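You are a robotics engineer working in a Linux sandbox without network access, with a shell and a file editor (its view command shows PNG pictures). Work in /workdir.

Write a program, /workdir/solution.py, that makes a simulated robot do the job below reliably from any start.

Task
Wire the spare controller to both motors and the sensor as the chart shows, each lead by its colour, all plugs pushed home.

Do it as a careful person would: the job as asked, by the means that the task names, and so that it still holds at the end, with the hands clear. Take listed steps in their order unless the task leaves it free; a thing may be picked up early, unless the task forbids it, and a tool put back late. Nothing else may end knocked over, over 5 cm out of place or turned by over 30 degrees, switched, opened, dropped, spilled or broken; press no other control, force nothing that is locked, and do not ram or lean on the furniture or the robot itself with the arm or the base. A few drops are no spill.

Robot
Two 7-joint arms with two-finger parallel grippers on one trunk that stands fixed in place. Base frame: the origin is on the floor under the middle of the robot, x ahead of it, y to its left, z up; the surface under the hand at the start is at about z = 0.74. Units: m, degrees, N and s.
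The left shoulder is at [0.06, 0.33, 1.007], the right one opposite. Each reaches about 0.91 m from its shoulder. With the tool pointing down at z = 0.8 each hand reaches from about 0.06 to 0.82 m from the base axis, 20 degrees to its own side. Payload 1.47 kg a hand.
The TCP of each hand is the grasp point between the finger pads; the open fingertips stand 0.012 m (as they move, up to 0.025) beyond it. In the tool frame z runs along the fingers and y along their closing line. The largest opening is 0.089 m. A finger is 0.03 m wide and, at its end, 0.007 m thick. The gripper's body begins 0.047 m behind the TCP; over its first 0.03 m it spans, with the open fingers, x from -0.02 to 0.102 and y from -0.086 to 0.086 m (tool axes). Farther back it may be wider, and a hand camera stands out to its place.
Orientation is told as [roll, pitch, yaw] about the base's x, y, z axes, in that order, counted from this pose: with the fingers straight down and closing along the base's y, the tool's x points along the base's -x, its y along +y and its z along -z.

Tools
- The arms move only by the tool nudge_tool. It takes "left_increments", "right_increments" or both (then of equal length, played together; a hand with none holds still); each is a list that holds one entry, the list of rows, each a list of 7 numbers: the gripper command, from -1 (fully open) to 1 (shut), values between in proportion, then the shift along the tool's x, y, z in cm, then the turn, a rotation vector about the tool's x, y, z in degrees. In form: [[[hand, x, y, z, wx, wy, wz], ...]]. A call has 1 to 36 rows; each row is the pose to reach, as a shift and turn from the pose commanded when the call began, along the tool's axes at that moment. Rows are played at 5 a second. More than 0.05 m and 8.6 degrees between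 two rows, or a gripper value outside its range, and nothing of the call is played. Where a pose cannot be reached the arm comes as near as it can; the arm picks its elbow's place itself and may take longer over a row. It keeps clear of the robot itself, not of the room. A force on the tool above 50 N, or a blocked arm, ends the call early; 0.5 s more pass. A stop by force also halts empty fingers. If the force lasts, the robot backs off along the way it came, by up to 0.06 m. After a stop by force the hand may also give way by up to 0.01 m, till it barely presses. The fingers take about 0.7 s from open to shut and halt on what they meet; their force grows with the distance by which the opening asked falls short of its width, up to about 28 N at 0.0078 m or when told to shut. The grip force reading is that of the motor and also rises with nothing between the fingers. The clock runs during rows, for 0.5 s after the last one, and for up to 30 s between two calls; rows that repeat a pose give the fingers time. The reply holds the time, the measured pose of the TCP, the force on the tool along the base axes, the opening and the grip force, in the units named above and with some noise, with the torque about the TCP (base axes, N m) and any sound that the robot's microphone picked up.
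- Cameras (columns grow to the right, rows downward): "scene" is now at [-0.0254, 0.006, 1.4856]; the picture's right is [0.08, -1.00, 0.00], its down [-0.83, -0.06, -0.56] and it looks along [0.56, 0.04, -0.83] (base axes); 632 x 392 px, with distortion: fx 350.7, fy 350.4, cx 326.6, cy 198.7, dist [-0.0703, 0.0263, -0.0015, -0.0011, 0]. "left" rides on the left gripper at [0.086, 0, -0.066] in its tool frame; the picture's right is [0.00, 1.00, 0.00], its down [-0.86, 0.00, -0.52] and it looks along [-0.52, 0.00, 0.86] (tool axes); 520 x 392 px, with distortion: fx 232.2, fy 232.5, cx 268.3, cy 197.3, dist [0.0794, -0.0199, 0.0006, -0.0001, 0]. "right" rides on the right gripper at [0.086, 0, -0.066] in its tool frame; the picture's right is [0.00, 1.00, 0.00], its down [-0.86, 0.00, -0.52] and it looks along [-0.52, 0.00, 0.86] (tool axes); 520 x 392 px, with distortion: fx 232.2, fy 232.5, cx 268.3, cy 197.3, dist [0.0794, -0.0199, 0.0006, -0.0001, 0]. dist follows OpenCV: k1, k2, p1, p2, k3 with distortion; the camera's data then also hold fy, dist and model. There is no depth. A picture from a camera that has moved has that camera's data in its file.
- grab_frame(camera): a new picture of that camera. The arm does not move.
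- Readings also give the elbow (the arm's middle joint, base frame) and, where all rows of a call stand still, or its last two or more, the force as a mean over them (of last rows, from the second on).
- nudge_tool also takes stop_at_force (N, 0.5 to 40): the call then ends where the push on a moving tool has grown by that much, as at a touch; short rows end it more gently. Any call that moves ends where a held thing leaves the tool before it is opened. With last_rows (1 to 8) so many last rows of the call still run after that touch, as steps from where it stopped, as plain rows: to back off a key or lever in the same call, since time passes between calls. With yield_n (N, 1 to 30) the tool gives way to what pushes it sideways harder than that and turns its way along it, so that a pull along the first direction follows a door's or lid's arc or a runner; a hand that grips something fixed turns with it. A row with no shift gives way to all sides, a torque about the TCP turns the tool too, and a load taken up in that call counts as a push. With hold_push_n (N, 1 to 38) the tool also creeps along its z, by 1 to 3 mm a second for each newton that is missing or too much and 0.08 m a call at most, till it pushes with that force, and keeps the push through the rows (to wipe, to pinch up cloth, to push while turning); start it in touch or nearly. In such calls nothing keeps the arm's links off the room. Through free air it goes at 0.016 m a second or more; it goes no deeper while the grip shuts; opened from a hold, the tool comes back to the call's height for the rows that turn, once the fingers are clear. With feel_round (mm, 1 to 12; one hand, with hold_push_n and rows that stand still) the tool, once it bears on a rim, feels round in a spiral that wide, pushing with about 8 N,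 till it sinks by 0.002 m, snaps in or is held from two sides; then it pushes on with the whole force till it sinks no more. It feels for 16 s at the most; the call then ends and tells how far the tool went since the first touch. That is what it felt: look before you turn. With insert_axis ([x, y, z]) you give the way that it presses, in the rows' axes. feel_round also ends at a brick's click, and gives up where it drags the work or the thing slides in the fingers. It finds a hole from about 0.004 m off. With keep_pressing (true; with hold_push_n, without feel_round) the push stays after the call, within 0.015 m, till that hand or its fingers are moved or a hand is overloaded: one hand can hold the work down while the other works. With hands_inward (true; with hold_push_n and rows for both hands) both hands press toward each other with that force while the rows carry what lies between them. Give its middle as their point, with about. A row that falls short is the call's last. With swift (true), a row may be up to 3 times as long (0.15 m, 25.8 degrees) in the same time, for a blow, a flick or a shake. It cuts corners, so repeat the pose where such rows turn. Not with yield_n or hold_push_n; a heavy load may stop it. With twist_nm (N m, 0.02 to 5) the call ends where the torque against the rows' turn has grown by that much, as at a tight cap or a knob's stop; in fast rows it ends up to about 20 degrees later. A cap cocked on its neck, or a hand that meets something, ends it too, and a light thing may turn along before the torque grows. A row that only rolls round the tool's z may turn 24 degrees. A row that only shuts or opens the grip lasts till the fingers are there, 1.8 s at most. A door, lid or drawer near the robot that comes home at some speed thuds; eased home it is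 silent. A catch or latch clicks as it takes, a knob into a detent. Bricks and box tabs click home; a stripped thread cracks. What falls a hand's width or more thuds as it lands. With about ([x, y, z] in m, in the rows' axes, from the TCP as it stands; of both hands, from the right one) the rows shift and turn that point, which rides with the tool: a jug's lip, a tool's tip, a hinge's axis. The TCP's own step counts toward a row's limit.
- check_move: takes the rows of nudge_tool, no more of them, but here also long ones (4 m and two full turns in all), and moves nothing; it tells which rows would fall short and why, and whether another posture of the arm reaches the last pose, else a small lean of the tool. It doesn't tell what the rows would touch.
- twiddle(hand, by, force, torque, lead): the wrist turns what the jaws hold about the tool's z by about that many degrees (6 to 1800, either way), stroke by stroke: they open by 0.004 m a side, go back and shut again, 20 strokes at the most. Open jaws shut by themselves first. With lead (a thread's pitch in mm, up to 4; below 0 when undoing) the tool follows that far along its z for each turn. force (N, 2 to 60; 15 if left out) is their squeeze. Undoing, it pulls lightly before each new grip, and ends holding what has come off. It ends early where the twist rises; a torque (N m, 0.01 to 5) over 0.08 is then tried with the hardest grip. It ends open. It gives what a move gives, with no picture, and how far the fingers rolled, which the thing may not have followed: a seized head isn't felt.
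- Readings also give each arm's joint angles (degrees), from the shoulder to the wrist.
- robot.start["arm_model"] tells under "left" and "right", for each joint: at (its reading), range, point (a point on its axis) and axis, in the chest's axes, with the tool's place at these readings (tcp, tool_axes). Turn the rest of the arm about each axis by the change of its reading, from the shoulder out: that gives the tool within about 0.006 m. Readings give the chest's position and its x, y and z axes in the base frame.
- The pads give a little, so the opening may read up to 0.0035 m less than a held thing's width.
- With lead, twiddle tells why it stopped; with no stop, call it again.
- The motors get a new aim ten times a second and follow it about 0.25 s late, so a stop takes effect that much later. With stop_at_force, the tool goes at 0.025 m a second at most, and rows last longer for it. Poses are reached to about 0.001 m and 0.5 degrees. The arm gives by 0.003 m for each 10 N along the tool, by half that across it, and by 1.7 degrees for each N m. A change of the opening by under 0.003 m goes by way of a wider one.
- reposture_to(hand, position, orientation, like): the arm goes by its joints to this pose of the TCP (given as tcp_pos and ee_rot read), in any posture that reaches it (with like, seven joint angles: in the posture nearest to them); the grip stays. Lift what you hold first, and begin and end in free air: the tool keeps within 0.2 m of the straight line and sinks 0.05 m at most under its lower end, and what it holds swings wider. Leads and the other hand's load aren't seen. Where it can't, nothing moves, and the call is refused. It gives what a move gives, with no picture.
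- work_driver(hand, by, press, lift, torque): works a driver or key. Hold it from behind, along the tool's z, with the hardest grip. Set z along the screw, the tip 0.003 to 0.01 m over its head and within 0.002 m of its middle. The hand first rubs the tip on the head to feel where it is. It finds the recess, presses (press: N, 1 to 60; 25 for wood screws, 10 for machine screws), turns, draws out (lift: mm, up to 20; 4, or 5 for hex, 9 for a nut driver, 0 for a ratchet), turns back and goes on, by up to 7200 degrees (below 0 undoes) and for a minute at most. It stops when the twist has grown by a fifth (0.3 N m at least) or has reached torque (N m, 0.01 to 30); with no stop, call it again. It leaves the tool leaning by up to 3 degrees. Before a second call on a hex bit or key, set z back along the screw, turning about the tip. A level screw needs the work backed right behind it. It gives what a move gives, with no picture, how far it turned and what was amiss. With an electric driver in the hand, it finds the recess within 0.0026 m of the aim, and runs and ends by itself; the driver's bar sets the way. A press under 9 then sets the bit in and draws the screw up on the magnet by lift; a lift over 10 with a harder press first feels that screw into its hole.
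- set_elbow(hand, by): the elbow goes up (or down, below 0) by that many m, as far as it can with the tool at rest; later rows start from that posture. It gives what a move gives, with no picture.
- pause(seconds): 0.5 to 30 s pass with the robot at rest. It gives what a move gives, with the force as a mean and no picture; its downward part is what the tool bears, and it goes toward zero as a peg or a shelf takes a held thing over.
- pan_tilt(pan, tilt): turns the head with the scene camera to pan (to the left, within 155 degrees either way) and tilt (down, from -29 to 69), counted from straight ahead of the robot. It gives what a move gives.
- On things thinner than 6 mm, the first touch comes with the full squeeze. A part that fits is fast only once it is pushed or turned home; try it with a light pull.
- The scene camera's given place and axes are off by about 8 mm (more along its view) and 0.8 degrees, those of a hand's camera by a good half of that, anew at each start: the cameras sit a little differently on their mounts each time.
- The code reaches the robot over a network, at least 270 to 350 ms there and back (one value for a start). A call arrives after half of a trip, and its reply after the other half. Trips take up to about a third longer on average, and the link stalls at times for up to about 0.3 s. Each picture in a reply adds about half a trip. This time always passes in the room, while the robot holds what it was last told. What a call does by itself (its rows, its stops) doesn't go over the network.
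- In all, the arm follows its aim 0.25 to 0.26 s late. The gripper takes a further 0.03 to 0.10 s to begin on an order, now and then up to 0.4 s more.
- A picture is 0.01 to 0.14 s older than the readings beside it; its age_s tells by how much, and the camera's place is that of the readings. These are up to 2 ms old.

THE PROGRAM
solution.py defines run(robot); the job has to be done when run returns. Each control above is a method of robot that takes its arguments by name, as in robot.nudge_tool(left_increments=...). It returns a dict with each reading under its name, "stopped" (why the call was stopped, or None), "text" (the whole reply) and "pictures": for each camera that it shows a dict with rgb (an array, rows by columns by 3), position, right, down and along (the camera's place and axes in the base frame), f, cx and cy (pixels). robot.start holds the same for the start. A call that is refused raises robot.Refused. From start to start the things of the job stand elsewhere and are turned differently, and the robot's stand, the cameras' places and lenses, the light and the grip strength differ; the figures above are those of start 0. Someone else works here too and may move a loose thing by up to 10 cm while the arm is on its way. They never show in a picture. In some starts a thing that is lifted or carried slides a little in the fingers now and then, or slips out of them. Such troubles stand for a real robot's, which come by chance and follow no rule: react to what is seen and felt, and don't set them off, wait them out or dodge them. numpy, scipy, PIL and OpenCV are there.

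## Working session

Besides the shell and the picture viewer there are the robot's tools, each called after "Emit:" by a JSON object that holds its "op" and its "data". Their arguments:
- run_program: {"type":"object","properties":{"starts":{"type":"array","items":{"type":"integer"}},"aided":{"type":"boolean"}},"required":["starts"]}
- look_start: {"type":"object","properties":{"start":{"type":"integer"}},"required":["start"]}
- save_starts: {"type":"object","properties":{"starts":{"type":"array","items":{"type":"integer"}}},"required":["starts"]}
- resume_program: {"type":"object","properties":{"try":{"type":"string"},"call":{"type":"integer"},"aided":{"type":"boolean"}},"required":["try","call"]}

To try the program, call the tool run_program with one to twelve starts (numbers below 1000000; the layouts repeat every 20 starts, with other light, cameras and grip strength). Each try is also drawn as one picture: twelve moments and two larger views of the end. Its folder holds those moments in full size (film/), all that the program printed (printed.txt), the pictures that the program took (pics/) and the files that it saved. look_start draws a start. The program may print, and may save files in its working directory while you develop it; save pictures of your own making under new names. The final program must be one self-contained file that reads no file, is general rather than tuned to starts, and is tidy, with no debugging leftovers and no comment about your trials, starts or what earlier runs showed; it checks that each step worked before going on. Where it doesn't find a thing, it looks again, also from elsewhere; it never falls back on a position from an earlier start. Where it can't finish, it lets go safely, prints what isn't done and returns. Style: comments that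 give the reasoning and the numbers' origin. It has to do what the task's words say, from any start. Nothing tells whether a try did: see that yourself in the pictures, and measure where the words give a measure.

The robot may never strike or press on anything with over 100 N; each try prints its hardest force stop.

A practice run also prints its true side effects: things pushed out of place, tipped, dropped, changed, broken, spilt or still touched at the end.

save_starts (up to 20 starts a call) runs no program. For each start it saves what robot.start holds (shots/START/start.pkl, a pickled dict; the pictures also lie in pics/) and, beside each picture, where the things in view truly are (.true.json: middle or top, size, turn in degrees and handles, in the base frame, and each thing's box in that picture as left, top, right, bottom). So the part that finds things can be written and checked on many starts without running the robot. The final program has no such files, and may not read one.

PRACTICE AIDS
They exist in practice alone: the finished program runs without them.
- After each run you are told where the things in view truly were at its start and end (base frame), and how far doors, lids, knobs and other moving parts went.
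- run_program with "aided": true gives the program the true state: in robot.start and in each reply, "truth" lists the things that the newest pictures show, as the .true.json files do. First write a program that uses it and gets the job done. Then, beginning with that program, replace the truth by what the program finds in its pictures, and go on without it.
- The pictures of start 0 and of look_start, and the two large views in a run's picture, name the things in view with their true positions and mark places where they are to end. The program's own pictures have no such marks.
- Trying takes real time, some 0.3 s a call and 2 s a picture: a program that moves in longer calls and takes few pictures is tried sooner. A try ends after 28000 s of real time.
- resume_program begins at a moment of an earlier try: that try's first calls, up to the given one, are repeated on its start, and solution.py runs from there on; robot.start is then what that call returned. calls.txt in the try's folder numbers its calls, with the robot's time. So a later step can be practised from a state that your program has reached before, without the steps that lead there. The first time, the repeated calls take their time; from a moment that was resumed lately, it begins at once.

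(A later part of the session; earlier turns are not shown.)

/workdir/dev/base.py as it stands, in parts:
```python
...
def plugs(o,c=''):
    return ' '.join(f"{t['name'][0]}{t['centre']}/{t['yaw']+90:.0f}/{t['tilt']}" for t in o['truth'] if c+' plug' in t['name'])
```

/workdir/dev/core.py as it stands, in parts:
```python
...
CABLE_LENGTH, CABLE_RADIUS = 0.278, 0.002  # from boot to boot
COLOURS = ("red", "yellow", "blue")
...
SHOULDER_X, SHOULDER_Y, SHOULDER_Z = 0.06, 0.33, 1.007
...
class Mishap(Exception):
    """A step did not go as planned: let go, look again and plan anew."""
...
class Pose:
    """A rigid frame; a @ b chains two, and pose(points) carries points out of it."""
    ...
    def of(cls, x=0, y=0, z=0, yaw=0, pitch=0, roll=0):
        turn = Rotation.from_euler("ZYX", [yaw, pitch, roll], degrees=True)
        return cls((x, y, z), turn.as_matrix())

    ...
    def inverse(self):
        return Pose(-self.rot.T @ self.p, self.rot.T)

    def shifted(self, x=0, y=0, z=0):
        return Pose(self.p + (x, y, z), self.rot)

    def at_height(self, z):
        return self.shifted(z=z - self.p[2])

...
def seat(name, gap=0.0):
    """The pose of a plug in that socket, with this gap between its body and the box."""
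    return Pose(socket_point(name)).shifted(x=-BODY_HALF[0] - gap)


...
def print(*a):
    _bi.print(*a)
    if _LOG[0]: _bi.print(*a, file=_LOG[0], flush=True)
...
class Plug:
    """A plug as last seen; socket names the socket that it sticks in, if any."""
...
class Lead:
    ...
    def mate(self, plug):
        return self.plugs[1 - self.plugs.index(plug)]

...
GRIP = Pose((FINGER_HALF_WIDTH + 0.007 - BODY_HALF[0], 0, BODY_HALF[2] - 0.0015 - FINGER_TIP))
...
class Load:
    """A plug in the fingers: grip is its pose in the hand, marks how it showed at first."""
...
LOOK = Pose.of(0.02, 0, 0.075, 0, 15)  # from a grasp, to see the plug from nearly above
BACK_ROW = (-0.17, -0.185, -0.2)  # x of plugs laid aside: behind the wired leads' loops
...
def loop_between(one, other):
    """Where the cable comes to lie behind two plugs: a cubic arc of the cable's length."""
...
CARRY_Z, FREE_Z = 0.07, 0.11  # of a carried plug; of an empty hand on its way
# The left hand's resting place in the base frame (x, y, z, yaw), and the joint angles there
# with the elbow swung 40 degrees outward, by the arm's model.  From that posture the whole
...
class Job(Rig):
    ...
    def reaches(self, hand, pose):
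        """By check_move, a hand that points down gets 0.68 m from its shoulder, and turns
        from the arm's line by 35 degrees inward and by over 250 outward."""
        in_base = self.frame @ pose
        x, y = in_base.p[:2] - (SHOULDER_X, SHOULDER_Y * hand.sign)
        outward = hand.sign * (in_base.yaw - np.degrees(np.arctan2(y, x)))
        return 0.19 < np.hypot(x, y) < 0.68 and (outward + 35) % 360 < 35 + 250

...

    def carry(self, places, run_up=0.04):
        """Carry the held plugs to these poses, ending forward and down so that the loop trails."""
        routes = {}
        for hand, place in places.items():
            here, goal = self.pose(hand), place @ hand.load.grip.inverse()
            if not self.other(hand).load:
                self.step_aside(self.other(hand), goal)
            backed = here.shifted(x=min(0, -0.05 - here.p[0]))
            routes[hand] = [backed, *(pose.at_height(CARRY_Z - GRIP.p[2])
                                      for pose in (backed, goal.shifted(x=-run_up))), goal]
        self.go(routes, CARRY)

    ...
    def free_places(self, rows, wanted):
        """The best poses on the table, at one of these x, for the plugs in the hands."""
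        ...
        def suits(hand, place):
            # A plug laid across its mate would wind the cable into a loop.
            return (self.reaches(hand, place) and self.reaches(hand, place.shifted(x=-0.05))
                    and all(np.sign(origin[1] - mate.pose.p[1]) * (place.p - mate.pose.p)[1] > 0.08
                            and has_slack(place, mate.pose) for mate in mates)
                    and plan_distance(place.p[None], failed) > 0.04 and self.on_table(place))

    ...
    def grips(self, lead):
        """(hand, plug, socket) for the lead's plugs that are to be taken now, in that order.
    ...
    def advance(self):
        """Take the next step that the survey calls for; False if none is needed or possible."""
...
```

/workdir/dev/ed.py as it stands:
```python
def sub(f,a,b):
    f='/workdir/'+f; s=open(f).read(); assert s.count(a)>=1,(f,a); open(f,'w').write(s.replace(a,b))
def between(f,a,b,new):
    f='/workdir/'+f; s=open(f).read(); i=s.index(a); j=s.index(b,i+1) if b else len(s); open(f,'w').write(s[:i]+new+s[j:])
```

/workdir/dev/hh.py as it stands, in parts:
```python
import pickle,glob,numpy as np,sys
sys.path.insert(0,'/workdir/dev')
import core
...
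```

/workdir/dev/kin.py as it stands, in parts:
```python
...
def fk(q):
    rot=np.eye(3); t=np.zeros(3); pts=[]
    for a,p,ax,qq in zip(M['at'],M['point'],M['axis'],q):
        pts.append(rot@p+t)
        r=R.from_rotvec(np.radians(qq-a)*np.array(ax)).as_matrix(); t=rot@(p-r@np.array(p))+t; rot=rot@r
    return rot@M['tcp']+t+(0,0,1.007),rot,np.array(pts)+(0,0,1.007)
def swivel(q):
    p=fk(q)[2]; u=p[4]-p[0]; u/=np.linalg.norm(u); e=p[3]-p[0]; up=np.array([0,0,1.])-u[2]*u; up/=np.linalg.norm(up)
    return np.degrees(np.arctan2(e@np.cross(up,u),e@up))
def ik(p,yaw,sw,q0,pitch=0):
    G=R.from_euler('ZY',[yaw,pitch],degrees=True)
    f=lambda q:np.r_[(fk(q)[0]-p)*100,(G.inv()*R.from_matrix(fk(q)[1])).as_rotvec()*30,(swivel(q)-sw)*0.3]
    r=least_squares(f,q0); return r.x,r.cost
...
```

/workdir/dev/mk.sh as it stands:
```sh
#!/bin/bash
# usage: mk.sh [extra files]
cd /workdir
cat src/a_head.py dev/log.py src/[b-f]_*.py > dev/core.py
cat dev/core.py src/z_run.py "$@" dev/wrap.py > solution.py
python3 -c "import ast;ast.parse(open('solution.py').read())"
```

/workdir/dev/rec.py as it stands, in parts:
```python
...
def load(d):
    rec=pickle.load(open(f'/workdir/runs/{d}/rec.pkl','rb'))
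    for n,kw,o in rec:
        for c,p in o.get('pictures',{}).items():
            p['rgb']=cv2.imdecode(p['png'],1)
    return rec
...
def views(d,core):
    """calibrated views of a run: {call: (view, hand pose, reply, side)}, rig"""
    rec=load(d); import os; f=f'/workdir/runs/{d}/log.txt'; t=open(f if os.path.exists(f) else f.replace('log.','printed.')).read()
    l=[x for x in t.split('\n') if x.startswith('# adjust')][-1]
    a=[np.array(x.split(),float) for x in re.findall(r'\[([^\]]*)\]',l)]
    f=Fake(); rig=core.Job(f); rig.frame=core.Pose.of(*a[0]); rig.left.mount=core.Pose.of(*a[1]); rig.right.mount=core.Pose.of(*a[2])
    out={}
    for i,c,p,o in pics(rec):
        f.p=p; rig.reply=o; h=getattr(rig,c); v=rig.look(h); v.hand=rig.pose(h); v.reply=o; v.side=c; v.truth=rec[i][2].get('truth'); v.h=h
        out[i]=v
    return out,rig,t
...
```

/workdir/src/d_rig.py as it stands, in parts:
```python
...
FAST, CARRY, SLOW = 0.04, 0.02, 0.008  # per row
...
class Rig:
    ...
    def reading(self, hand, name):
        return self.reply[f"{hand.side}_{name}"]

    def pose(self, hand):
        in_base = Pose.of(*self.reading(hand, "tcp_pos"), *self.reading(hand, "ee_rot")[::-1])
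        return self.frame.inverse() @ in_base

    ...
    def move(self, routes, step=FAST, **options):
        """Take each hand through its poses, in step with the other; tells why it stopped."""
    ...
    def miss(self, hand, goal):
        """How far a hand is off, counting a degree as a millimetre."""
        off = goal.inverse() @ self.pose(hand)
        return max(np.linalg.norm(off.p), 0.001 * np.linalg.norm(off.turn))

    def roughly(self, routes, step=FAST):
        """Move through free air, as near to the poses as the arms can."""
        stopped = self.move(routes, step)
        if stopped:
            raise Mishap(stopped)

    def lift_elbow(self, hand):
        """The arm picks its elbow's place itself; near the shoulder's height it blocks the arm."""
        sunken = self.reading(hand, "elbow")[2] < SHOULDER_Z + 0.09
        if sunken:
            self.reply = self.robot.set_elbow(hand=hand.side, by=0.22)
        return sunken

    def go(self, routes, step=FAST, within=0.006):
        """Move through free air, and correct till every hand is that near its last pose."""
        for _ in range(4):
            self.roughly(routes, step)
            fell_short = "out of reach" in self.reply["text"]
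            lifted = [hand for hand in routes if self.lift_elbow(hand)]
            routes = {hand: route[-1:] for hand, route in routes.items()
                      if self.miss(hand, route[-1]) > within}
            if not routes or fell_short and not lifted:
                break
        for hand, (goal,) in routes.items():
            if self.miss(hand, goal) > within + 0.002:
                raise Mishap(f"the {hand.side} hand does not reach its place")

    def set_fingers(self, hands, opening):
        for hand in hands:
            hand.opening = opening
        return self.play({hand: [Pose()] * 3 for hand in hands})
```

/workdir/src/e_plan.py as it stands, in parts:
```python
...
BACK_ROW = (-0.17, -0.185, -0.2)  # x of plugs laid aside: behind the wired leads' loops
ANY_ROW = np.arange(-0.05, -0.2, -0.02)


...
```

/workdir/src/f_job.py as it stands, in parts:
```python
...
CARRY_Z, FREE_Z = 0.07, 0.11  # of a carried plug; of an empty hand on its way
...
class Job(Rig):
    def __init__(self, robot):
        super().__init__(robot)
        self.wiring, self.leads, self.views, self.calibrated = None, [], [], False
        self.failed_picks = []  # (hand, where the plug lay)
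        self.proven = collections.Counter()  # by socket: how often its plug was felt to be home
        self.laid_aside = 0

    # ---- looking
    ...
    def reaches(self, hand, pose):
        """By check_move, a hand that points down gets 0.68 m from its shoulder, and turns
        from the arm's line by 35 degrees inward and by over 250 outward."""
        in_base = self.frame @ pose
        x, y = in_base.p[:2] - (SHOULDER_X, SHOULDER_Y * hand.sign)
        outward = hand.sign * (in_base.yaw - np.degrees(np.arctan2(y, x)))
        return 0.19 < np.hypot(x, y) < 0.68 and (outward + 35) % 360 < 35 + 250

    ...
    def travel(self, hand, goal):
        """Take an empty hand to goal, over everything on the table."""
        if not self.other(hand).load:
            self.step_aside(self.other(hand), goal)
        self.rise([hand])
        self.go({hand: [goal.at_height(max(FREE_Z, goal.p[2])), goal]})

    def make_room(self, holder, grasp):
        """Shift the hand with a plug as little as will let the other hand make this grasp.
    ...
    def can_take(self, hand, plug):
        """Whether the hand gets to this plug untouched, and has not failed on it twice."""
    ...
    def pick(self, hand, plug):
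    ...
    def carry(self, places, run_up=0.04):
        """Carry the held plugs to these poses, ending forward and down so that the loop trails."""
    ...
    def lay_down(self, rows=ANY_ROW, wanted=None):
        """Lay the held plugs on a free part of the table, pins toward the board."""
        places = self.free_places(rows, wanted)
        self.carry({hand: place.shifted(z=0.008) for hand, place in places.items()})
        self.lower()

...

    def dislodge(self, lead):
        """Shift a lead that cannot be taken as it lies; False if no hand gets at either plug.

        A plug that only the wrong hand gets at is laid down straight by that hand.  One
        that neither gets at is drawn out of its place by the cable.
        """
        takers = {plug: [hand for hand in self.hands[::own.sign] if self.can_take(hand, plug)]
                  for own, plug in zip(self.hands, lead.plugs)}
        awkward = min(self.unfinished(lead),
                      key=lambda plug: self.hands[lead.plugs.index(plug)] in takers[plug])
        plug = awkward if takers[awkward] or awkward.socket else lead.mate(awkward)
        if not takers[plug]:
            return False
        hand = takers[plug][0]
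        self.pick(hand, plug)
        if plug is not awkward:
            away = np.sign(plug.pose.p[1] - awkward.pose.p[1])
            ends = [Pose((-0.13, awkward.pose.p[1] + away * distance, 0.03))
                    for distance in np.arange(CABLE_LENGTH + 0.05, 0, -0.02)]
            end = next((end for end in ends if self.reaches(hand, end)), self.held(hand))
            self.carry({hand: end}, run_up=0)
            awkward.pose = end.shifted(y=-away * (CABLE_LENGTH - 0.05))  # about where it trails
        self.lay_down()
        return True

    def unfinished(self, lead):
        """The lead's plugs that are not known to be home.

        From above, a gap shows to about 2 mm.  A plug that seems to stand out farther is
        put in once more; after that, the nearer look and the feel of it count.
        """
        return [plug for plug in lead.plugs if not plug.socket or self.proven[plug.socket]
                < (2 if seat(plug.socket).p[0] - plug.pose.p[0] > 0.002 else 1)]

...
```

Emit:
{"op": "resume_program", "data": {"try": "011_start43", "call": 152}}

```text
start 43: the program ran to its end; ended at 288 s after 3 calls; force stops 0; side effects: rig yellow lead a is still touched; picture: runs/013_start43/film.png
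truly, at the start (base frame, m): yellow lead middle [0.311, -0.181, 0.743]; yellow plug middle [0.374, -0.096, 0.746], turned -71.0 degrees; yellow plug middle [0.412, -0.21, 0.746], turned -71.0 degrees; red lead middle [0.261, 0.134, 0.743]; red plug middle [0.322, 0.22, 0.746], turned -70.0 degrees; red plug middle [0.363, 0.108, 0.746], turned -70.0 degrees; blue lead middle [0.289, -0.005, 0.743]; blue plug middle [0.371, 0.061, 0.746], turned -86.0 degrees; blue plug middle [0.38, -0.058, 0.746], turned -86.0 degrees; wiring chart middle [0.748, 0.034, 0.873], turned -108.0 degrees; blue thumb nut middle [0.467, 0.435, 0.747], turned -90.0 degrees; counterweight disc middle [0.552, 0.431, 0.744], turned -90.0 degrees
truly, at the end (base frame, m): yellow lead middle [0.21, -0.184, 0.753]; yellow plug middle [0.291, -0.095, 0.776], turned -72.0 degrees; yellow plug middle [0.293, -0.263, 0.746], turned -97.0 degrees; red lead middle [0.373, -0.011, 0.772]; red plug middle [0.448, 0.087, 0.779], turned -90.0 degrees; red plug middle [0.448, -0.11, 0.779], turned -90.0 degrees; blue lead middle [0.367, -0.108, 0.768]; blue plug middle [0.448, -0.027, 0.779], turned -90.0 degrees; blue plug middle [0.448, -0.19, 0.779], turned -90.0 degrees
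[0.2856, -0.2614, 0.7901] [-97.6, 92.2, 98.3, 167.6, -82.2, 94.1, -102.2] [0.0741, -0.6271, 1.004] False
[0.2855, -0.2614, 0.79] [-97.5, 92.2, 98.3, 167.6, -82.1, 94.1, -102.2] [0.0741, -0.6271, 1.004] True
[0.2857, -0.2616, 0.7779] [-97.4, 101.1, 93.7, 167.9, -88.5, 101.6, -102.1] [0.0762, -0.6243, 0.955] True
real time 3
```

```bash
cd /workdir; cut -c1-400 runs/013_start43/log.txt; python3 - <<'E'
import pickle
for d,i in (('011_start43',150),('011_start43',152),('012_start43',150),('011_start54',158)):
    o=pickle.load(open(f'/workdir/runs/{d}/rec.pkl','rb'))[i][2]
    print(d,o['left_tcp_pos'],o['left_ee_rot'],o['left_joint angles'],o['left_elbow'],o['right_tcp_pos'],o['right_ee_rot'])
E
```

```text
[0.2856, -0.2614, 0.7901] [-97.6, 92.2, 98.3, 167.6, -82.2, 94.1, -102.2] [0.0741, -0.6271, 1.004] False
1 nudge  t=284.5 R[0.2855 -0.2614 0.79][-0.2 0.2 -7.6]F[-0.13 -0.28 -0.13]w0.024 
2 set_e hand=right by=0.22 t=285.7 right hand out of reach, approached as far as the arm can: row 1
[0.2855, -0.2614, 0.79] [-97.5, 92.2, 98.3, 167.6, -82.1, 94.1, -102.2] [0.0741, -0.6271, 1.004] True
3 nudge stop_at_force=4 t=287.8 R[0.2857 -0.2616 0.7779][0.0 0.2 -7.6]F[-0.5 0.2 -0.2]w0.024 right hand out of reach, approached as far as the arm can: row 5 (row 5: the arm would meet the robot's body; short by 0.006 m and 0.0 degrees)
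[0.2857, -0.2616, 0.7779] [-97.4, 101.1, 93.7, 167.9, -88.5, 101.6, -102.1] [0.0762, -0.6243, 0.955] True
real time 3
011_start43 [0.283, -0.097, 0.7956] [0.1, 0.4, 18.2] [7.5, 31.6, 56.8, 123.3, -37.7, 45.0, -73.1] [0.228, 0.261, 1.2419] [0.3029, -0.2602, 0.8408] [0.0, 14.0, -0.7]
011_start43 [0.2829, -0.0973, 0.7956] [0.1, 0.4, 18.2] [7.5, 31.6, 56.8, 123.3, -37.8, 45.0, -73.1] [0.228, 0.261, 1.2419] [0.2857, -0.2614, 0.7901] [-0.1, 0.2, -7.7]
012_start43 [0.2841, -0.0958, 0.7966] [0.1, 0.2, 18.5] [8.2, 30.5, 55.8, 123.6, -36.5, 44.4, -73.7] [0.2253, 0.2608, 1.2436] [0.2838, -0.2607, 0.789] [-0.3, -0.1, -8.3]
011_start54 [0.2867, -0.1062, 0.7979] [0.0, -0.1, 13.4] [14.2, 29.0, 50.3, 121.7, -32.7, 43.8, -81.0] [0.2154, 0.2514, 1.2469] [0.2853, -0.2716, 0.7908] [-0.2, -0.4, -12.5]
```

```bash
cd /workdir; python3 - <<'E'
import sys; sys.path.insert(0,'dev')
from kin import *
np.set_printoptions(precision=3,suppress=True,linewidth=200)
q=np.array([-97.6, 92.2, 98.3, 167.6, -82.2, 94.1, -102.2]); print(fk(q)[0],swivel(q))
L=fk([7.5, 31.6, 56.8, 123.3, -37.8, 45.0, -73.1])[2]; print('left wrist',L[4],L[6])
for sw in range(100,0,-12):
    q,c=ik(np.array([0.2856,0.2614,0.79]),7.6,sw,q); p=fk(q)[2]*(1,-1,1); print(sw,q.round(),round(c,4),p[3],p[4],np.linalg.norm(p[4]-L[4]).round(3))
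E
python3 - <<'E'
import pickle
o=pickle.load(open(f'/workdir/runs/013_start43/rec.pkl','rb'))[2][2]; print(o['text'][-260:])
E
```

```text
[0.286 0.262 0.79 ] 91.18182682434934
left wrist [ 0.283 -0.021  1.042] [ 0.284 -0.097  0.945]
100 [ -97.  101.   97.  168.  -85.  102. -101.] 0.0 [ 0.079 -0.623  0.958] [ 0.261 -0.333  1.037] 0.313
88 [ -98.   89.   99.  168.  -81.   91. -103.] 0.0 [ 0.069 -0.627  1.019] [ 0.259 -0.333  1.037] 0.313
76 [-101.   77.  101.  168.  -77.   80. -104.] 0.0 [ 0.059 -0.619  1.08 ] [ 0.257 -0.332  1.037] 0.312
64 [-103.   66.  103.  169.  -72.   69. -107.] 0.0 [ 0.049 -0.597  1.137] [ 0.254 -0.33   1.037] 0.311
52 [-107.   55.  108.  170.  -66.   58. -111.] 0.0 [ 0.039 -0.565  1.189] [ 0.249 -0.328  1.037] 0.309
40 [-113.   44.  115.  171.  -58.   49. -117.] 0.0 [ 0.028 -0.522  1.232] [ 0.243 -0.324  1.037] 0.306
28 [-123.   35.  127.  173.  -46.   40. -125.] 0.0 [ 0.017 -0.473  1.264] [ 0.234 -0.318  1.037] 0.3
16 [-138.   29.  146.  174.  -29.   34. -136.] 0.0 [ 0.004 -0.421  1.285] [ 0.224 -0.306  1.037] 0.291
4 [-157.   26.  171.  175.   -8.   30. -150.] 0.0 [-0.011 -0.37   1.293] [ 0.215 -0.29   1.037] 0.277
, -82.1, 94.1, -102.2]
right_elbow: [0.0741, -0.6271, 1.004]
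right hand out of reach, approached as far as the arm can: row 1
chest position: [0.0001, -0.0001, 1.0072]
chest axes: [[1.0, 0.0, 0.0], [0.0, 1.0, 0.0], [0.0, 0.0, 1.0]]
head pan, tilt: [13.1, 62.8]
```

```bash
cd /workdir; ls runs/013_start43/film | head -20; python3 -c "
from PIL import Image
im=Image.open('/workdir/runs/013_start43/film.png'); w,h=im.size; im.crop((0,h-400,w,h)).save('/tmp/m.png')"
```

```text
00_0s.png
01_18s.png
02_37s.png
03_56s.png
04_81s.png
05_98s.png
06_118s.png
07_142s.png
08_169s.png
09_209s.png
10_249s.png
11_288s.png
```

View /tmp/m.png

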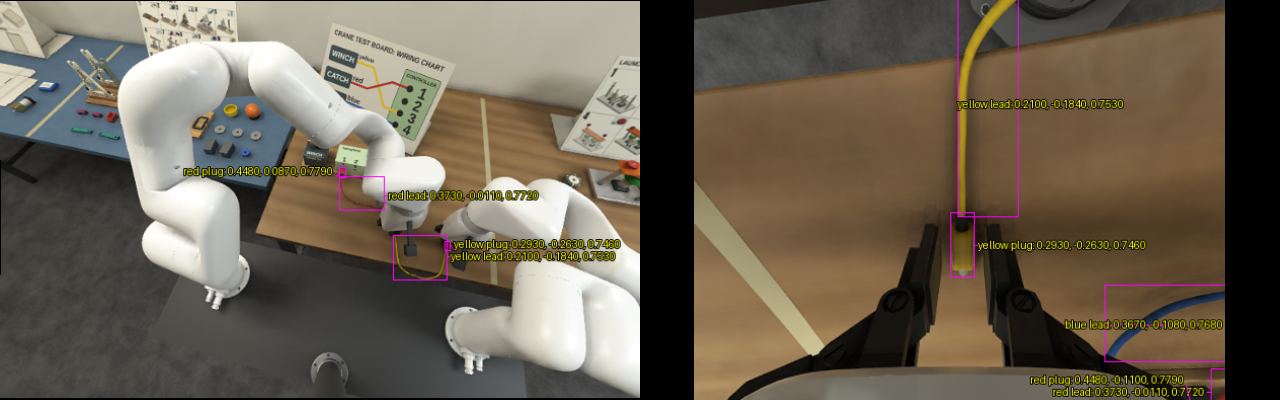

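```bash
cd /workdir; python3 - <<'E'
import sys; sys.path.insert(0,'dev')
from ed import *
F='src/f_job.py'; D='src/d_rig.py'
between(D,'    def lift_elbow(self','    def set_fingers','''    def go(self, routes, step=FAST, within=0.006):
        """Move through free air, and correct till every hand is that near its last pose."""
        for _ in range(4):
            self.roughly(routes, step)
            routes = {hand: route[-1:] for hand, route in routes.items()
                      if self.miss(hand, route[-1]) > within}
            if not routes or "out of reach" in self.reply["text"]:
                break
        for hand, (goal,) in routes.items():
            if self.miss(hand, goal) > within + 0.002:
                raise Mishap(f"the {hand.side} hand does not reach its place")

    def lift_elbow(self, hand):
        """A tightly folded arm keeps clear of itself only with the upper arm near upright."""
        too_low = SHOULDER_Z + 0.275 - self.reading(hand, "elbow")[2]  # it is 0.3 m long
        if self.reading(hand, "joint angles")[3] > 145 and too_low > 0.02:
            self.reply = self.robot.set_elbow(hand=hand.side, by=too_low)

''')
sub(F,'''        self.go({hand: [goal.at_height(max(FREE_Z, goal.p[2])), goal]})
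''','''        self.go({hand: [goal.at_height(max(FREE_Z, goal.p[2])), goal]})
        self.lift_elbow(hand)
''')
E
cat > /tmp/x.py <<'E'
def run(robot):
    j=Job(robot); h=j.right; j.left.opening=0
    say=lambda s:print(s,j.reading(h,'tcp_pos'),j.reading(h,'joint angles')[:4],j.reading(h,'elbow')[2],'out of reach' in j.reply['text'])
    p=j.pose(h)
    for x,y,yaw in ((0.2857,-0.2614,-7.7),(0.2859,-0.2542,-20),(0.27,-0.28,-10),(0.265,-0.32,0)):
        j.roughly({h:[Pose.of(0.3835,-0.36,0.94,-20)]})
        g=Pose.of(x,y,0.7665,yaw)
        j.roughly({h:[g@LOOK]}); say('look'); j.lift_elbow(h); say('lift')
        j.roughly({h:[g.shifted(z=0.024)]},CARRY)
        j.move({h:[g.shifted(z=0.003)]},0.004,stop_at_force=2); say('down'); j.roughly({h:[g.shifted(z=0.08)]})
E
bash dev/mk.sh /tmp/x.py
```

```text
(no output)
```

Emit:
{"op": "resume_program", "data": {"try": "011_start43", "call": 150}}

```text
start 43: the program ran to its end; ended at 319 s after 21 calls; force stops 0; side effects: rig yellow lead a is still touched; picture: runs/014_start43/film.png
truly, at the start (base frame, m): yellow lead middle [0.311, -0.181, 0.743]; yellow plug middle [0.374, -0.096, 0.746], turned -71.0 degrees; yellow plug middle [0.412, -0.21, 0.746], turned -71.0 degrees; red lead middle [0.261, 0.134, 0.743]; red plug middle [0.322, 0.22, 0.746], turned -70.0 degrees; red plug middle [0.363, 0.108, 0.746], turned -70.0 degrees; blue lead middle [0.289, -0.005, 0.743]; blue plug middle [0.371, 0.061, 0.746], turned -86.0 degrees; blue plug middle [0.38, -0.058, 0.746], turned -86.0 degrees; wiring chart middle [0.748, 0.034, 0.873], turned -108.0 degrees; blue thumb nut middle [0.467, 0.435, 0.747], turned -90.0 degrees; counterweight disc middle [0.552, 0.431, 0.744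], turned -90.0 degrees
truly, at the end (base frame, m): yellow lead middle [0.21, -0.184, 0.753]; yellow plug middle [0.291, -0.095, 0.776], turned -72.0 degrees; yellow plug middle [0.293, -0.262, 0.746], turned -97.0 degrees; red lead middle [0.373, -0.011, 0.772]; red plug middle [0.448, 0.087, 0.779], turned -90.0 degrees; red plug middle [0.448, -0.11, 0.779], turned -90.0 degrees; blue lead middle [0.367, -0.108, 0.768]; blue plug middle [0.448, -0.027, 0.779], turned -90.0 degrees; blue plug middle [0.448, -0.19, 0.779], turned -90.0 degrees
look [0.3058, -0.2625, 0.838] [-102.5, 44.1, 112.4, 155.0] 1.2292 False
lift [0.3059, -0.2625, 0.8375] [-118.5, 28.7, 128.2, 156.7] 1.2798 False
down [0.2856, -0.2615, 0.7707] [-135.9, 22.3, 142.3, 174.8] 1.2933 False
look [0.3039, -0.2597, 0.8402] [-129.4, 26.5, 138.0, 158.2] 1.2885 False
lift [0.3039, -0.2597, 0.8402] [-129.4, 26.5, 138.0, 158.2] 1.2885 False
down [0.2861, -0.2527, 0.7781] [-136.1, 23.5, 146.0, 174.1] 1.2904 False
look [0.2873, -0.2821, 0.8412] [-129.4, 32.5, 135.1, 160.3] 1.2737 False
lift [0.2873, -0.2821, 0.8412] [-129.4, 32.5, 135.1, 160.3] 1.2737 False
down [0.271, -0.2796, 0.7781] [-148.3, 28.9, 151.5, 178.4] 1.2842 False
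look [0.2847, -0.3205, 0.839] [-132.4, 35.1, 131.9, 160.7] 1.2675 False
lift [0.2847, -0.3205, 0.839] [-132.4, 35.1, 131.9, 160.7] 1.2675 False
down [0.2629, -0.3195, 0.7883] [-165.2, 36.8, 159.7, 181.2] 1.2733 True
real time 48
```

```bash
cd /workdir; python3 - <<'E'
import sys; sys.path.insert(0,'dev')
from ed import *
F='src/f_job.py'
sub(F,'return 0.19 < np.hypot','return 0.22 < np.hypot')
sub(F,'place.shifted(x=-0.05))','place.shifted(x=-RUN_UP))')
sub(F,'run_up=0.04','run_up=RUN_UP')
sub(F,'# The left hand\'s resting','RUN_UP = 0.04  # the last, forward part of a carry, which lets the cable trail straight\n# The left hand\'s resting')
E
bash dev/mk.sh; cat > dev/plan.py <<'E'
# offline planner check with an idealised cable
import sys,json,pickle,glob,re; sys.path.insert(0,'/workdir/dev')
import core; from core import *
import builtins; P=builtins.print
costs=[]
core.log=lambda *a: costs.append(a[1]) if a[0]=='place' else None
W={'red':('port 1','CATCH'),'yellow':('WINCH','port 3'),'blue':('port 4','SENSOR')}
B={}
for f in sorted(glob.glob('/workdir/runs/0*/*.txt')):
    l=[x for x in open(f) if x.startswith('# adjust')]
    if l: B[int(re.search(r'start(\d+)',f)[1])%20]=np.array(re.search(r'\[([^\]]*)\]',l[-1])[1].split(),float)
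class L(Lead):
    n=0
    def __init__(s,plugs):
        s.colour=plugs[0].colour; s.plugs=sorted(plugs,key=lambda p:-p.pose.p[1]); s.loose=[p for p in s.plugs if not p.socket]
        s.cable=loop_between(*[p.pose for p in s.plugs]); L.n+=1; s.k=L.n
    def lies_on(s,o): return s.k>o.k and cdist(s.cable[:,:2],o.cable[:,:2]).min()<0.005
class R: start=None
class J(Job):
    def on_table(s,p): return p.p[0]>-0.25 and p.p[1]<0.25
    def held(s,h): return h.load.plug.pose
    def handle(s,lead,fav=None):
        g=s.grips(lead)
        if not g: s.out.append('STUCK'+lead.colour[0]); return False
        for h,p,_ in g: h.load=Load(p,GRIP)
        if fav:
            pl=s.free_places(BACK_ROW,fav); s.laid_aside+=1; new=[Plug(lead.colour,p@Pose.of(yaw=12*h.sign)) for h,p in pl.items()]
            s.out.append(f'{lead.colour[0]}({costs[-1]:.1f})')
        else: new=[Plug(lead.colour,seat(k),k) for _,_,k in g]; s.proven.update(k for _,_,k in g); s.out.append(lead.colour[0].upper())
        for h in s.hands: h.load=None
        s.leads[s.leads.index(lead)]=L(new); return True
for i in range(20):
    T=json.load(open(f'/workdir/shots/{i}/pics/000_scene.true.json'))['things']
    for c in ('left','right'): T+=[t for t in json.load(open(f'/workdir/shots/{i}/pics/000_{c}.true.json'))['things'] if all(t['centre']!=u['centre'] for u in T)]
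    j=J(R); j.frame=Pose.of(*B[i]); j.wiring=W; j.out=[]
    pl=[[Plug(c,j.frame.inverse()@Pose.of(*t['centre'],t['yaw']+90)) for t in T if t['name']==c+' plug'] for c in COLOURS]
    if any(len(p)!=2 for p in pl): P(i,'hidden'); continue
    j.leads=[L(p) for p in pl]
    while j.advance(): pass
    P(i,B[i][:2].round(2),*j.out)
E
python3 dev/plan.py
```

```text
0 [0.56 0.03] b(0.3) R Y B
1 [0.46 0.03] B y(0.2) R Y
2 [0.56 0.03] b(0.3) R Y B
3 [0.46 0.03] y(0.4) B R Y
4 [0.51 0.08] b(0.3) R Y B
5 [0.51 0.08] b(0.3) R Y B
6 [ 0.51 -0.02] y(0.3) B R Y
7 [0.56 0.08] b(0.3) R Y B
8 [0.46 0.13] b(0.3) R Y B
9 [ 0.46 -0.07] b(1.4) R b(0.5) Y B
10 [0.46 0.03] b(0.3) R Y B
11 [0.51 0.03] y(0.2) B STUCKr STUCKr Y STUCKr
12 [ 0.46 -0.02] b(0.3) y(0.4) R Y B
13 [ 0.56 -0.02] B y(0.3) R Y
14 [0.46 0.03] y(0.4) B R Y
15 [ 0.51 -0.02] b(0.3) R Y B
16 [0.51 0.08] b(0.5) R Y B
17 [0.46 0.03] b(0.3) R Y B
18 [ 0.51 -0.02] b(0.2) R Y B
19 [0.56 0.03] b(0.3) R Y B
```

```bash
cd /workdir; python3 -c "
import json
for t in json.load(open('shots/11/pics/000_scene.true.json'))['things']:
    if 'plug' in t['name']: print(t['name'],t['centre'],t['yaw']+90,t['tilt'])"; grep -E '# near|STATE' runs/010_start31/log.txt | cut -c1-100 | head -8
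```

```text
yellow plug [0.427, -0.11, 0.746] -30.0 90
yellow plug [0.367, -0.214, 0.746] -30.0 90
red plug [0.395, 0.224, 0.746] 39.0 90
red plug [0.478, 0.125, 0.746] 36.0 90
blue plug [0.456, 0.156, 0.746] -8.0 90
blue plug [0.439, 0.038, 0.746] -7.0 90
# STATE {'red': ['yellow', 'blue', 'red'], 'yellow': ['red', 'blue'], 'blue': ['red', 'yellow']}
# near [ 0.3956  0.2242  0.7464 39.6141  0.092   3.8321] 0.9501
# STATE {'red': ['yellow', 'blue', 'red'], 'yellow': ['red', 'blue'], 'blue': ['red', 'yellow']}
# near [ 0.4303  0.1321  0.7465 11.4957  0.456  -0.1489] 0.9411
# near [ 0.3515  0.2236  0.7471 33.7963  0.1716 -0.8962] 0.9514
# STATE {'red': ['yellow', 'blue'], 'yellow': ['blue'], 'blue': ['yellow']}
# near [ 0.4403  0.0368  0.7463 -7.6567  0.532   1.6052] 0.9353
# near [ 0.4573  0.1527  0.7464  5.359  -0.1988 -0.0924] 0.9414
```

```bash
cd /workdir; python3 - <<'E'
import sys; sys.path.insert(0,'dev')
from ed import *
F='src/f_job.py'
between(F,'    def dislodge(self','    def unfinished(','''    def dislodge(self, lead):
        """Shift a lead that cannot be taken as it lies; False if no hand gets at either plug.

        A plug that only the wrong hand gets at is laid down straight by that hand.  One
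        that neither gets at is moved by its mate: the stiff cable takes it along as a
        rule, and where that has not been enough, the cable is drawn taut.
        """
        takers = {plug: [hand for hand in self.hands[::own.sign] if self.can_take(hand, plug)]
                  for own, plug in zip(self.hands, lead.plugs)}
        awkward = min(self.unfinished(lead),
                      key=lambda plug: self.hands[lead.plugs.index(plug)] in takers[plug])
        plug = awkward if takers[awkward] or awkward.socket else lead.mate(awkward)
        if not takers[plug]:
            return False
        hand = takers[plug][0]
        self.pick(hand, plug)
        self.bad_places.append((None, plug.pose.p))
        if plug is awkward:
            self.lay_down()
            return True
        if lead.colour in self.tugged:
            away = 1 if plug.pose.p[1] > awkward.pose.p[1] else -1
            ends = [Pose((-0.12, awkward.pose.p[1] + away * distance, CARRY_Z))
                    for distance in np.arange(CABLE_LENGTH + 0.04, 0, -0.02)]
            end = next((end for end in ends if self.reaches(hand, end)), self.held(hand))
            self.carry({hand: end}, run_up=0)
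            awkward.pose = end.shifted(y=-away * (CABLE_LENGTH - 0.03))  # about where it trails
        self.tugged.add(lead.colour)
        self.lay_down(BACK_ROW if awkward.pose.p[0] > -0.12 else FRONT_ROW)
        return True

''')
sub(F,'failed_picks','bad_places')
sub(F,'''        self.bad_places = []  # (hand, where the plug lay)
''','''        self.bad_places = []  # (the hand that failed, if any, and where the plug lay)
''')
sub(F,'self.laid_aside = 0\n','self.laid_aside, self.tugged = 0, set()\n')
sub('src/e_plan.py','ANY_ROW = np.arange(-0.05, -0.2, -0.02)\n','FRONT_ROW = (-0.05, -0.07, -0.09, -0.11)\nANY_ROW = (*FRONT_ROW, -0.13, -0.15, *BACK_ROW)\n')
E
bash dev/mk.sh dev/inject.py
```

```text
(no output)
```

Emit:
{"op": "run_program", "data": {"starts": [51,49,52,40,41,44], "aided": true}}

```text
start 51: the program ran to its end; ended at 572 s after 287 calls; force stops 0; side effects: none; picture: runs/015_start51/film.png
truly, at the start (base frame, m): yellow lead middle [0.322, -0.119, 0.743]; yellow plug middle [0.427, -0.11, 0.746], turned -120.0 degrees; yellow plug middle [0.367, -0.214, 0.746], turned -120.0 degrees; red lead middle [0.369, 0.122, 0.744]; red plug middle [0.395, 0.224, 0.746], turned -51.0 degrees; red plug middle [0.478, 0.125, 0.746], turned -54.0 degrees; blue lead middle [0.362, 0.109, 0.743]; blue plug middle [0.456, 0.156, 0.746], turned -98.0 degrees; blue plug middle [0.439, 0.038, 0.746], turned -97.0 degrees; blue thumb nut middle [0.517, 0.435, 0.747], turned -90.0 degrees; counterweight disc middle [0.602, 0.431, 0.744], turned -90.0 degrees; wiring chart middle [0.793, 0.001, 0.873], turned -88.0 degrees; ballast block middle [0.512, 0.5, 0.755], turned -93.0 degrees
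truly, at the end (base frame, m): yellow lead middle [0.419, 0.098, 0.764]; yellow plug middle [0.498, 0.185, 0.778], turned -90.0 degrees; yellow plug middle [0.498, 0.011, 0.779], turned -90.0 degrees; red lead middle [0.423, -0.011, 0.769]; red plug middle [0.498, 0.087, 0.778], turned -90.0 degrees; red plug middle [0.498, -0.11, 0.779], turned -90.0 degrees; blue lead middle [0.417, -0.108, 0.77]; blue plug middle [0.498, -0.027, 0.778], turned -90.0 degrees; blue plug middle [0.498, -0.19, 0.778], turned -90.0 degrees; ballast block middle [0.512, 0.5, 0.755], turned -93.0 degrees; blue thumb nut middle [0.517, 0.435, 0.747], turned -90.0 degrees; ballast block middle [0.512, 0.565, 0.755], turned -86.0 degrees; counterweight disc middle [0.602, 0.431, 0.744], turned -90.0 degrees; counterweight disc middle [0.602, 0.503, 0.744], turned -90.0 degrees; counterweight disc middle [0.602, 0.575, 0.744], turned -90.0 degrees; contest ball middle [0.697, 0.475, 0.77], turned 90.0 degrees
INJECT drop right red row 1/9 [-0.081  0.094  0.036] 1 call 52
Looking again: a held thing left the tool.
INJECT slide -0.0016 WINCH
INJECT slide -0.0026 port 1
INJECT slide -0.0017 port 4
INJECT drop right blue row 1/3 [-0.033 -0.221  0.038] 1 call 229
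Looking again: a held thing left the tool.
Looking again: the blue plug has slid in the fingers.
INJECT drop right blue row 2/11 [-0.042 -0.22   0.054] 1 call 251
All six plugs are home.
real time 608

start 49: the program ran to its end; ended at 601 s after 322 calls; force stops 0; side effects: none; picture: runs/015_start49/film.png
truly, at the start (base frame, m): yellow lead middle [0.256, -0.223, 0.743]; yellow plug middle [0.361, -0.213, 0.746], turned -120.0 degrees; yellow plug middle [0.302, -0.318, 0.746], turned -120.0 degrees; red lead middle [0.219, -0.099, 0.743]; red plug middle [0.266, -0.005, 0.746], turned -61.0 degrees; red plug middle [0.324, -0.11, 0.747], turned -61.0 degrees; blue lead middle [0.322, -0.085, 0.743]; blue plug middle [0.407, -0.024, 0.746], turned -89.0 degrees; blue plug middle [0.409, -0.144, 0.746], turned -89.0 degrees; wiring chart middle [0.69, -0.201, 0.873], turned -98.0 degrees
truly, at the end (base frame, m): yellow lead middle [0.368, -0.002, 0.772]; yellow plug middle [0.448, 0.085, 0.779], turned -90.0 degrees; yellow plug middle [0.448, -0.089, 0.779], turned -90.0 degrees; red lead middle [0.373, -0.109, 0.767]; red plug middle [0.448, -0.013, 0.778], turned -90.0 degrees; red plug middle [0.448, -0.209, 0.778], turned -93.0 degrees; blue lead middle [0.367, -0.208, 0.768]; blue plug middle [0.448, -0.127, 0.778], turned -90.0 degrees; blue plug middle [0.448, -0.29, 0.778], turned -90.0 degrees; ballast block middle [0.462, 0.465, 0.755], turned -86.0 degrees; ballast block middle [0.462, 0.4, 0.755], turned -93.0 degrees; blue thumb nut middle [0.467, 0.335, 0.747], turned -90.0 degrees; counterweight disc middle [0.552, 0.475, 0.744], turned -90.0 degrees; counterweight disc middle [0.552, 0.403, 0.744],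 turned -90.0 degrees; counterweight disc middle [0.552, 0.331, 0.744], turned -90.0 degrees; contest ball middle [0.647, 0.375, 0.77], turned 90.0 degrees
INJECT drop left blue row 3/5 [-0.056  0.044  0.029] 1 call 63
Looking again: a held thing left the tool.
INJECT drop left blue row 6/9 [-0.057  0.08   0.036] 1 call 84
Looking again: a held thing left the tool.
INJECT drop right blue row 2/5 [-0.051 -0.069  0.022] 2 call 114
Looking again: a held thing left the tool.
All six plugs are home.
real time 733

start 52: the program ran to its end; ended at 627 s after 307 calls; force stops 0; side effects: none; picture: runs/015_start52/film.png
truly, at the start (base frame, m): yellow lead middle [0.296, -0.138, 0.744]; yellow plug middle [0.355, -0.051, 0.747], turned -68.0 degrees; yellow plug middle [0.398, -0.164, 0.746], turned -70.0 degrees; red lead middle [0.307, 0.151, 0.743]; red plug middle [0.397, 0.205, 0.746], turned -94.0 degrees; red plug middle [0.389, 0.085, 0.746], turned -94.0 degrees; blue lead middle [0.325, -0.043, 0.743]; blue plug middle [0.41, 0.017, 0.746], turned -90.0 degrees; blue plug middle [0.412, -0.103, 0.746], turned -89.0 degrees; blue thumb nut middle [0.467, 0.385, 0.747], turned -90.0 degrees; wiring chart middle [0.713, -0.101, 0.873], turned -86.0 degrees; counterweight disc middle [0.552, 0.381, 0.744], turned -90.0 degrees; ballast block middle [0.462, 0.45, 0.755], turned -93.0 degrees
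truly, at the end (base frame, m): yellow lead middle [0.368, 0.048, 0.77]; yellow plug middle [0.448, 0.135, 0.778], turned -90.0 degrees; yellow plug middle [0.448, -0.039, 0.779], turned -90.0 degrees; red lead middle [0.373, -0.061, 0.77]; red plug middle [0.448, 0.037, 0.778], turned -90.0 degrees; red plug middle [0.448, -0.16, 0.778], turned -90.0 degrees; blue lead middle [0.368, -0.158, 0.766]; blue plug middle [0.448, -0.077, 0.779], turned -90.0 degrees; blue plug middle [0.448, -0.24, 0.778], turned -90.0 degrees; ballast block middle [0.462, 0.45, 0.755], turned -93.0 degrees; ballast block middle [0.462, 0.515, 0.755], turned -86.0 degrees; blue thumb nut middle [0.467, 0.385, 0.747], turned -90.0 degrees; counterweight disc middle [0.552, 0.453, 0.744], turned -90.0 degrees; counterweight disc middle [0.552, 0.381, 0.744], turned -90.0 degrees; counterweight disc middle [0.552, 0.525, 0.744], turned -90.0 degrees; contest ball middle [0.647, 0.425, 0.77], turned 90.0 degrees
INJECT drop left yellow row 4/5 [-0.108 -0.032  0.037] 1 call 35
Looking again: a held thing left the tool.
INJECT drop left blue row 6/7 [-0.053  0.077  0.037] 1 call 83
Looking again: a held thing left the tool.
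Looking again: the fingers do not get down beside the blue plug.
Looking again: the fingers do not get down beside the blue plug.
Looking again: the left hand cannot get at the blue plug.
Looking again: the fingers do not get down beside the blue plug.
INJECT drop left blue row 4/5 [-0.069  0.04   0.035] 1 call 165
Looking again: a held thing left the tool.
INJECT slide -0.003 WINCH
All six plugs are home.
real time 598

start 40: the program ran to its end; ended at 663 s after 335 calls; force stops 0; side effects: none; picture: runs/015_start40/film.png
truly, at the start (base frame, m): yellow lead middle [0.378, -0.189, 0.743]; yellow plug middle [0.456, -0.118, 0.746], turned -82.0 degrees; yellow plug middle [0.472, -0.237, 0.746], turned -82.0 degrees; red lead middle [0.399, 0.129, 0.743]; red plug middle [0.455, 0.217, 0.746], turned -67.0 degrees; red plug middle [0.502, 0.107, 0.746], turned -67.0 degrees; blue lead middle [0.381, 0.0, 0.743]; blue plug middle [0.463, 0.066, 0.746], turned -86.0 degrees; blue plug middle [0.472, -0.053, 0.746], turned -86.0 degrees; blue thumb nut middle [0.567, 0.435, 0.747], turned -90.0 degrees
truly, at the end (base frame, m): yellow lead middle [0.468, 0.098, 0.771]; yellow plug middle [0.548, 0.185, 0.779], turned -90.0 degrees; yellow plug middle [0.548, 0.011, 0.779], turned -90.0 degrees; red lead middle [0.473, -0.011, 0.769]; red plug middle [0.548, 0.087, 0.778], turned -89.0 degrees; red plug middle [0.548, -0.11, 0.779], turned -91.0 degrees; blue lead middle [0.466, -0.109, 0.771]; blue plug middle [0.548, -0.027, 0.779], turned -90.0 degrees; blue plug middle [0.548, -0.19, 0.779], turned -90.0 degrees; ballast block middle [0.562, 0.5, 0.755], turned -93.0 degrees; blue thumb nut middle [0.567, 0.435, 0.747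], turned -90.0 degrees; ballast block middle [0.562, 0.565, 0.755], turned -86.0 degrees; counterweight disc middle [0.652, 0.431, 0.744], turned -90.0 degrees; counterweight disc middle [0.652, 0.503, 0.744], turned -90.0 degrees; counterweight disc middle [0.652, 0.575, 0.744], turned -90.0 degrees; contest ball middle [0.747, 0.475, 0.77], turned 90.0 degrees
INJECT drop right blue row 3/6 [-0.09  -0.105  0.036] 1 call 36
Looking again: a held thing left the tool.
INJECT drop left red row 2/3 [-0.028  0.057  0.038] 1 call 103
Looking again: a held thing left the tool.
INJECT drop left red row 1/7 [-0.1    0.005  0.037] 1 call 141
Looking again: a held thing left the tool.
INJECT slide 0.0013 CATCH
Looking again: the yellow plug has slid in the fingers.
INJECT slide 0.0001 port 3
Looking again: the blue plug has slid in the fingers.
All six plugs are home.
real time 678

start 41: the program ran to its end; ended at 449 s after 241 calls; force stops 0; side effects: none; picture: runs/015_start41/film.png
truly, at the start (base frame, m): yellow lead middle [0.266, -0.01, 0.744]; yellow plug middle [0.371, -0.005, 0.746], turned -122.0 degrees; yellow plug middle [0.308, -0.106, 0.746], turned -120.0 degrees; red lead middle [0.291, 0.205, 0.743]; red plug middle [0.396, 0.214, 0.746], turned -120.0 degrees; red plug middle [0.336, 0.11, 0.746], turned -120.0 degrees; blue lead middle [0.27, 0.002, 0.743]; blue plug middle [0.352, 0.066, 0.746], turned -87.0 degrees; blue plug middle [0.361, -0.054, 0.746], turned -87.0 degrees; wiring chart middle [0.711, 0.063, 0.873], turned -87.0 degrees; blue thumb nut middle [0.467, 0.435, 0.747], turned -90.0 degrees; counterweight disc middle [0.552, 0.431, 0.744], turned -90.0 degrees
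truly, at the end (base frame, m): yellow lead middle [0.368, 0.098, 0.771]; yellow plug middle [0.448, 0.185, 0.779], turned -90.0 degrees; yellow plug middle [0.448, 0.011, 0.779], turned -90.0 degrees; red lead middle [0.373, -0.011, 0.77]; red plug middle [0.448, 0.087, 0.778], turned -90.0 degrees; red plug middle [0.448, -0.11, 0.778], turned -90.0 degrees; blue lead middle [0.368, -0.108, 0.766]; blue plug middle [0.448, -0.027, 0.779], turned -90.0 degrees; blue plug middle [0.448, -0.19, 0.778], turned -90.0 degrees; ballast block middle [0.462, 0.5, 0.755], turned -93.0 degrees; blue thumb nut middle [0.467, 0.435, 0.747], turned -90.0 degrees; ballast block middle [0.462, 0.565, 0.755], turned -86.0 degrees; counterweight disc middle [0.552, 0.431, 0.744], turned -90.0 degrees; counterweight disc middle [0.552, 0.503, 0.744], turned -90.0 degrees; contest ball middle [0.647, 0.475, 0.77], turned 90.0 degrees; counterweight disc middle [0.552, 0.575, 0.744], turned -90.0 degrees
INJECT drop left yellow row 6/7 [-0.081  0.006  0.037] 1 call 36
Looking again: a held thing left the tool.
INJECT drop left yellow row 12/17 [-0.24   0.07   0.068] 2 call 67
Looking again: a held thing left the tool.
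INJECT drop left blue row 4/5 [-0.109  0.034  0.035] 2 call 99
Looking again: a held thing left the tool.
INJECT slide -0.0026 CATCH
INJECT slide 0.0027 WINCH
All six plugs are home.
real time 656

start 44: the program ran to its end; ended at 853 s after 370 calls; force stops 0; side effects: none; picture: runs/015_start44/film.png
truly, at the start (base frame, m): yellow lead middle [0.334, -0.125, 0.743]; yellow plug middle [0.43, -0.081, 0.746], turned -100.0 degrees; yellow plug middle [0.409, -0.199, 0.746], turned -100.0 degrees; red lead middle [0.361, 0.093, 0.744]; red plug middle [0.417, 0.179, 0.746], turned -70.0 degrees; red plug middle [0.465, 0.074, 0.746], turned -66.0 degrees; blue lead middle [0.374, 0.069, 0.743]; blue plug middle [0.459, 0.131, 0.746], turned -89.0 degrees; blue plug middle [0.462, 0.011, 0.746], turned -88.0 degrees
truly, at the end (base frame, m): yellow lead middle [0.418, 0.148, 0.771]; yellow plug middle [0.498, 0.235, 0.779], turned -90.0 degrees; yellow plug middle [0.498, 0.061, 0.779], turned -90.0 degrees; red lead middle [0.272, -0.216, 0.743]; red plug middle [0.338, -0.094, 0.746], turned -57.0 degrees; red plug middle [0.337, -0.346, 0.746], turned -137.0 degrees; blue lead middle [0.288, -0.45, 0.746]; blue plug middle [0.338, -0.316, 0.749], turned -38.0 degrees; blue plug middle [0.371, -0.553, 0.746], turned -103.0 degrees; blue thumb nut middle [0.517, 0.485, 0.747], turned -90.0 degrees; ballast block middle [0.512, 0.55, 0.755], turned -93.0 degrees; counterweight disc middle [0.602, 0.481, 0.744], turned -90.0 degrees; ballast block middle [0.512, 0.615, 0.755], turned -86.0 degrees; counterweight disc middle [0.602, 0.553, 0.744], turned -90.0 degrees; contest ball middle [0.697, 0.525, 0.77], turned 90.0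 degrees; counterweight disc middle [0.602, 0.625, 0.744], turned -90.0 degrees
INJECT drop right red row 7/8 [-0.047 -0.056  0.036] 1 call 36
Looking again: a held thing left the tool.
INJECT drop right red row 5/13 [-0.163 -0.086  0.069] 2 call 82
Looking again: a held thing left the tool.
INJECT drop left blue row 9/22 [-0.125 -0.02   0.07 ] 2 call 116
Looking again: a held thing left the tool.
Looking again: the left hand cannot get at the blue plug.
Looking again: the left hand cannot get at the blue plug.
Looking again: the left hand cannot get at the blue plug.
Looking again: the right hand does not reach its place.
Looking again: the right hand cannot get at the blue plug.
Looking again: the right hand cannot get at the blue plug.
Looking again: the right hand does not reach its place.
Looking again: there is no free place on the table.
Looking again: there is no free place on the table.
Not done: the red lead is not home in port 1; the red lead is not home in CATCH; the blue lead is not home in port 4; the blue lead is not home in SENSOR.
real time 805
```

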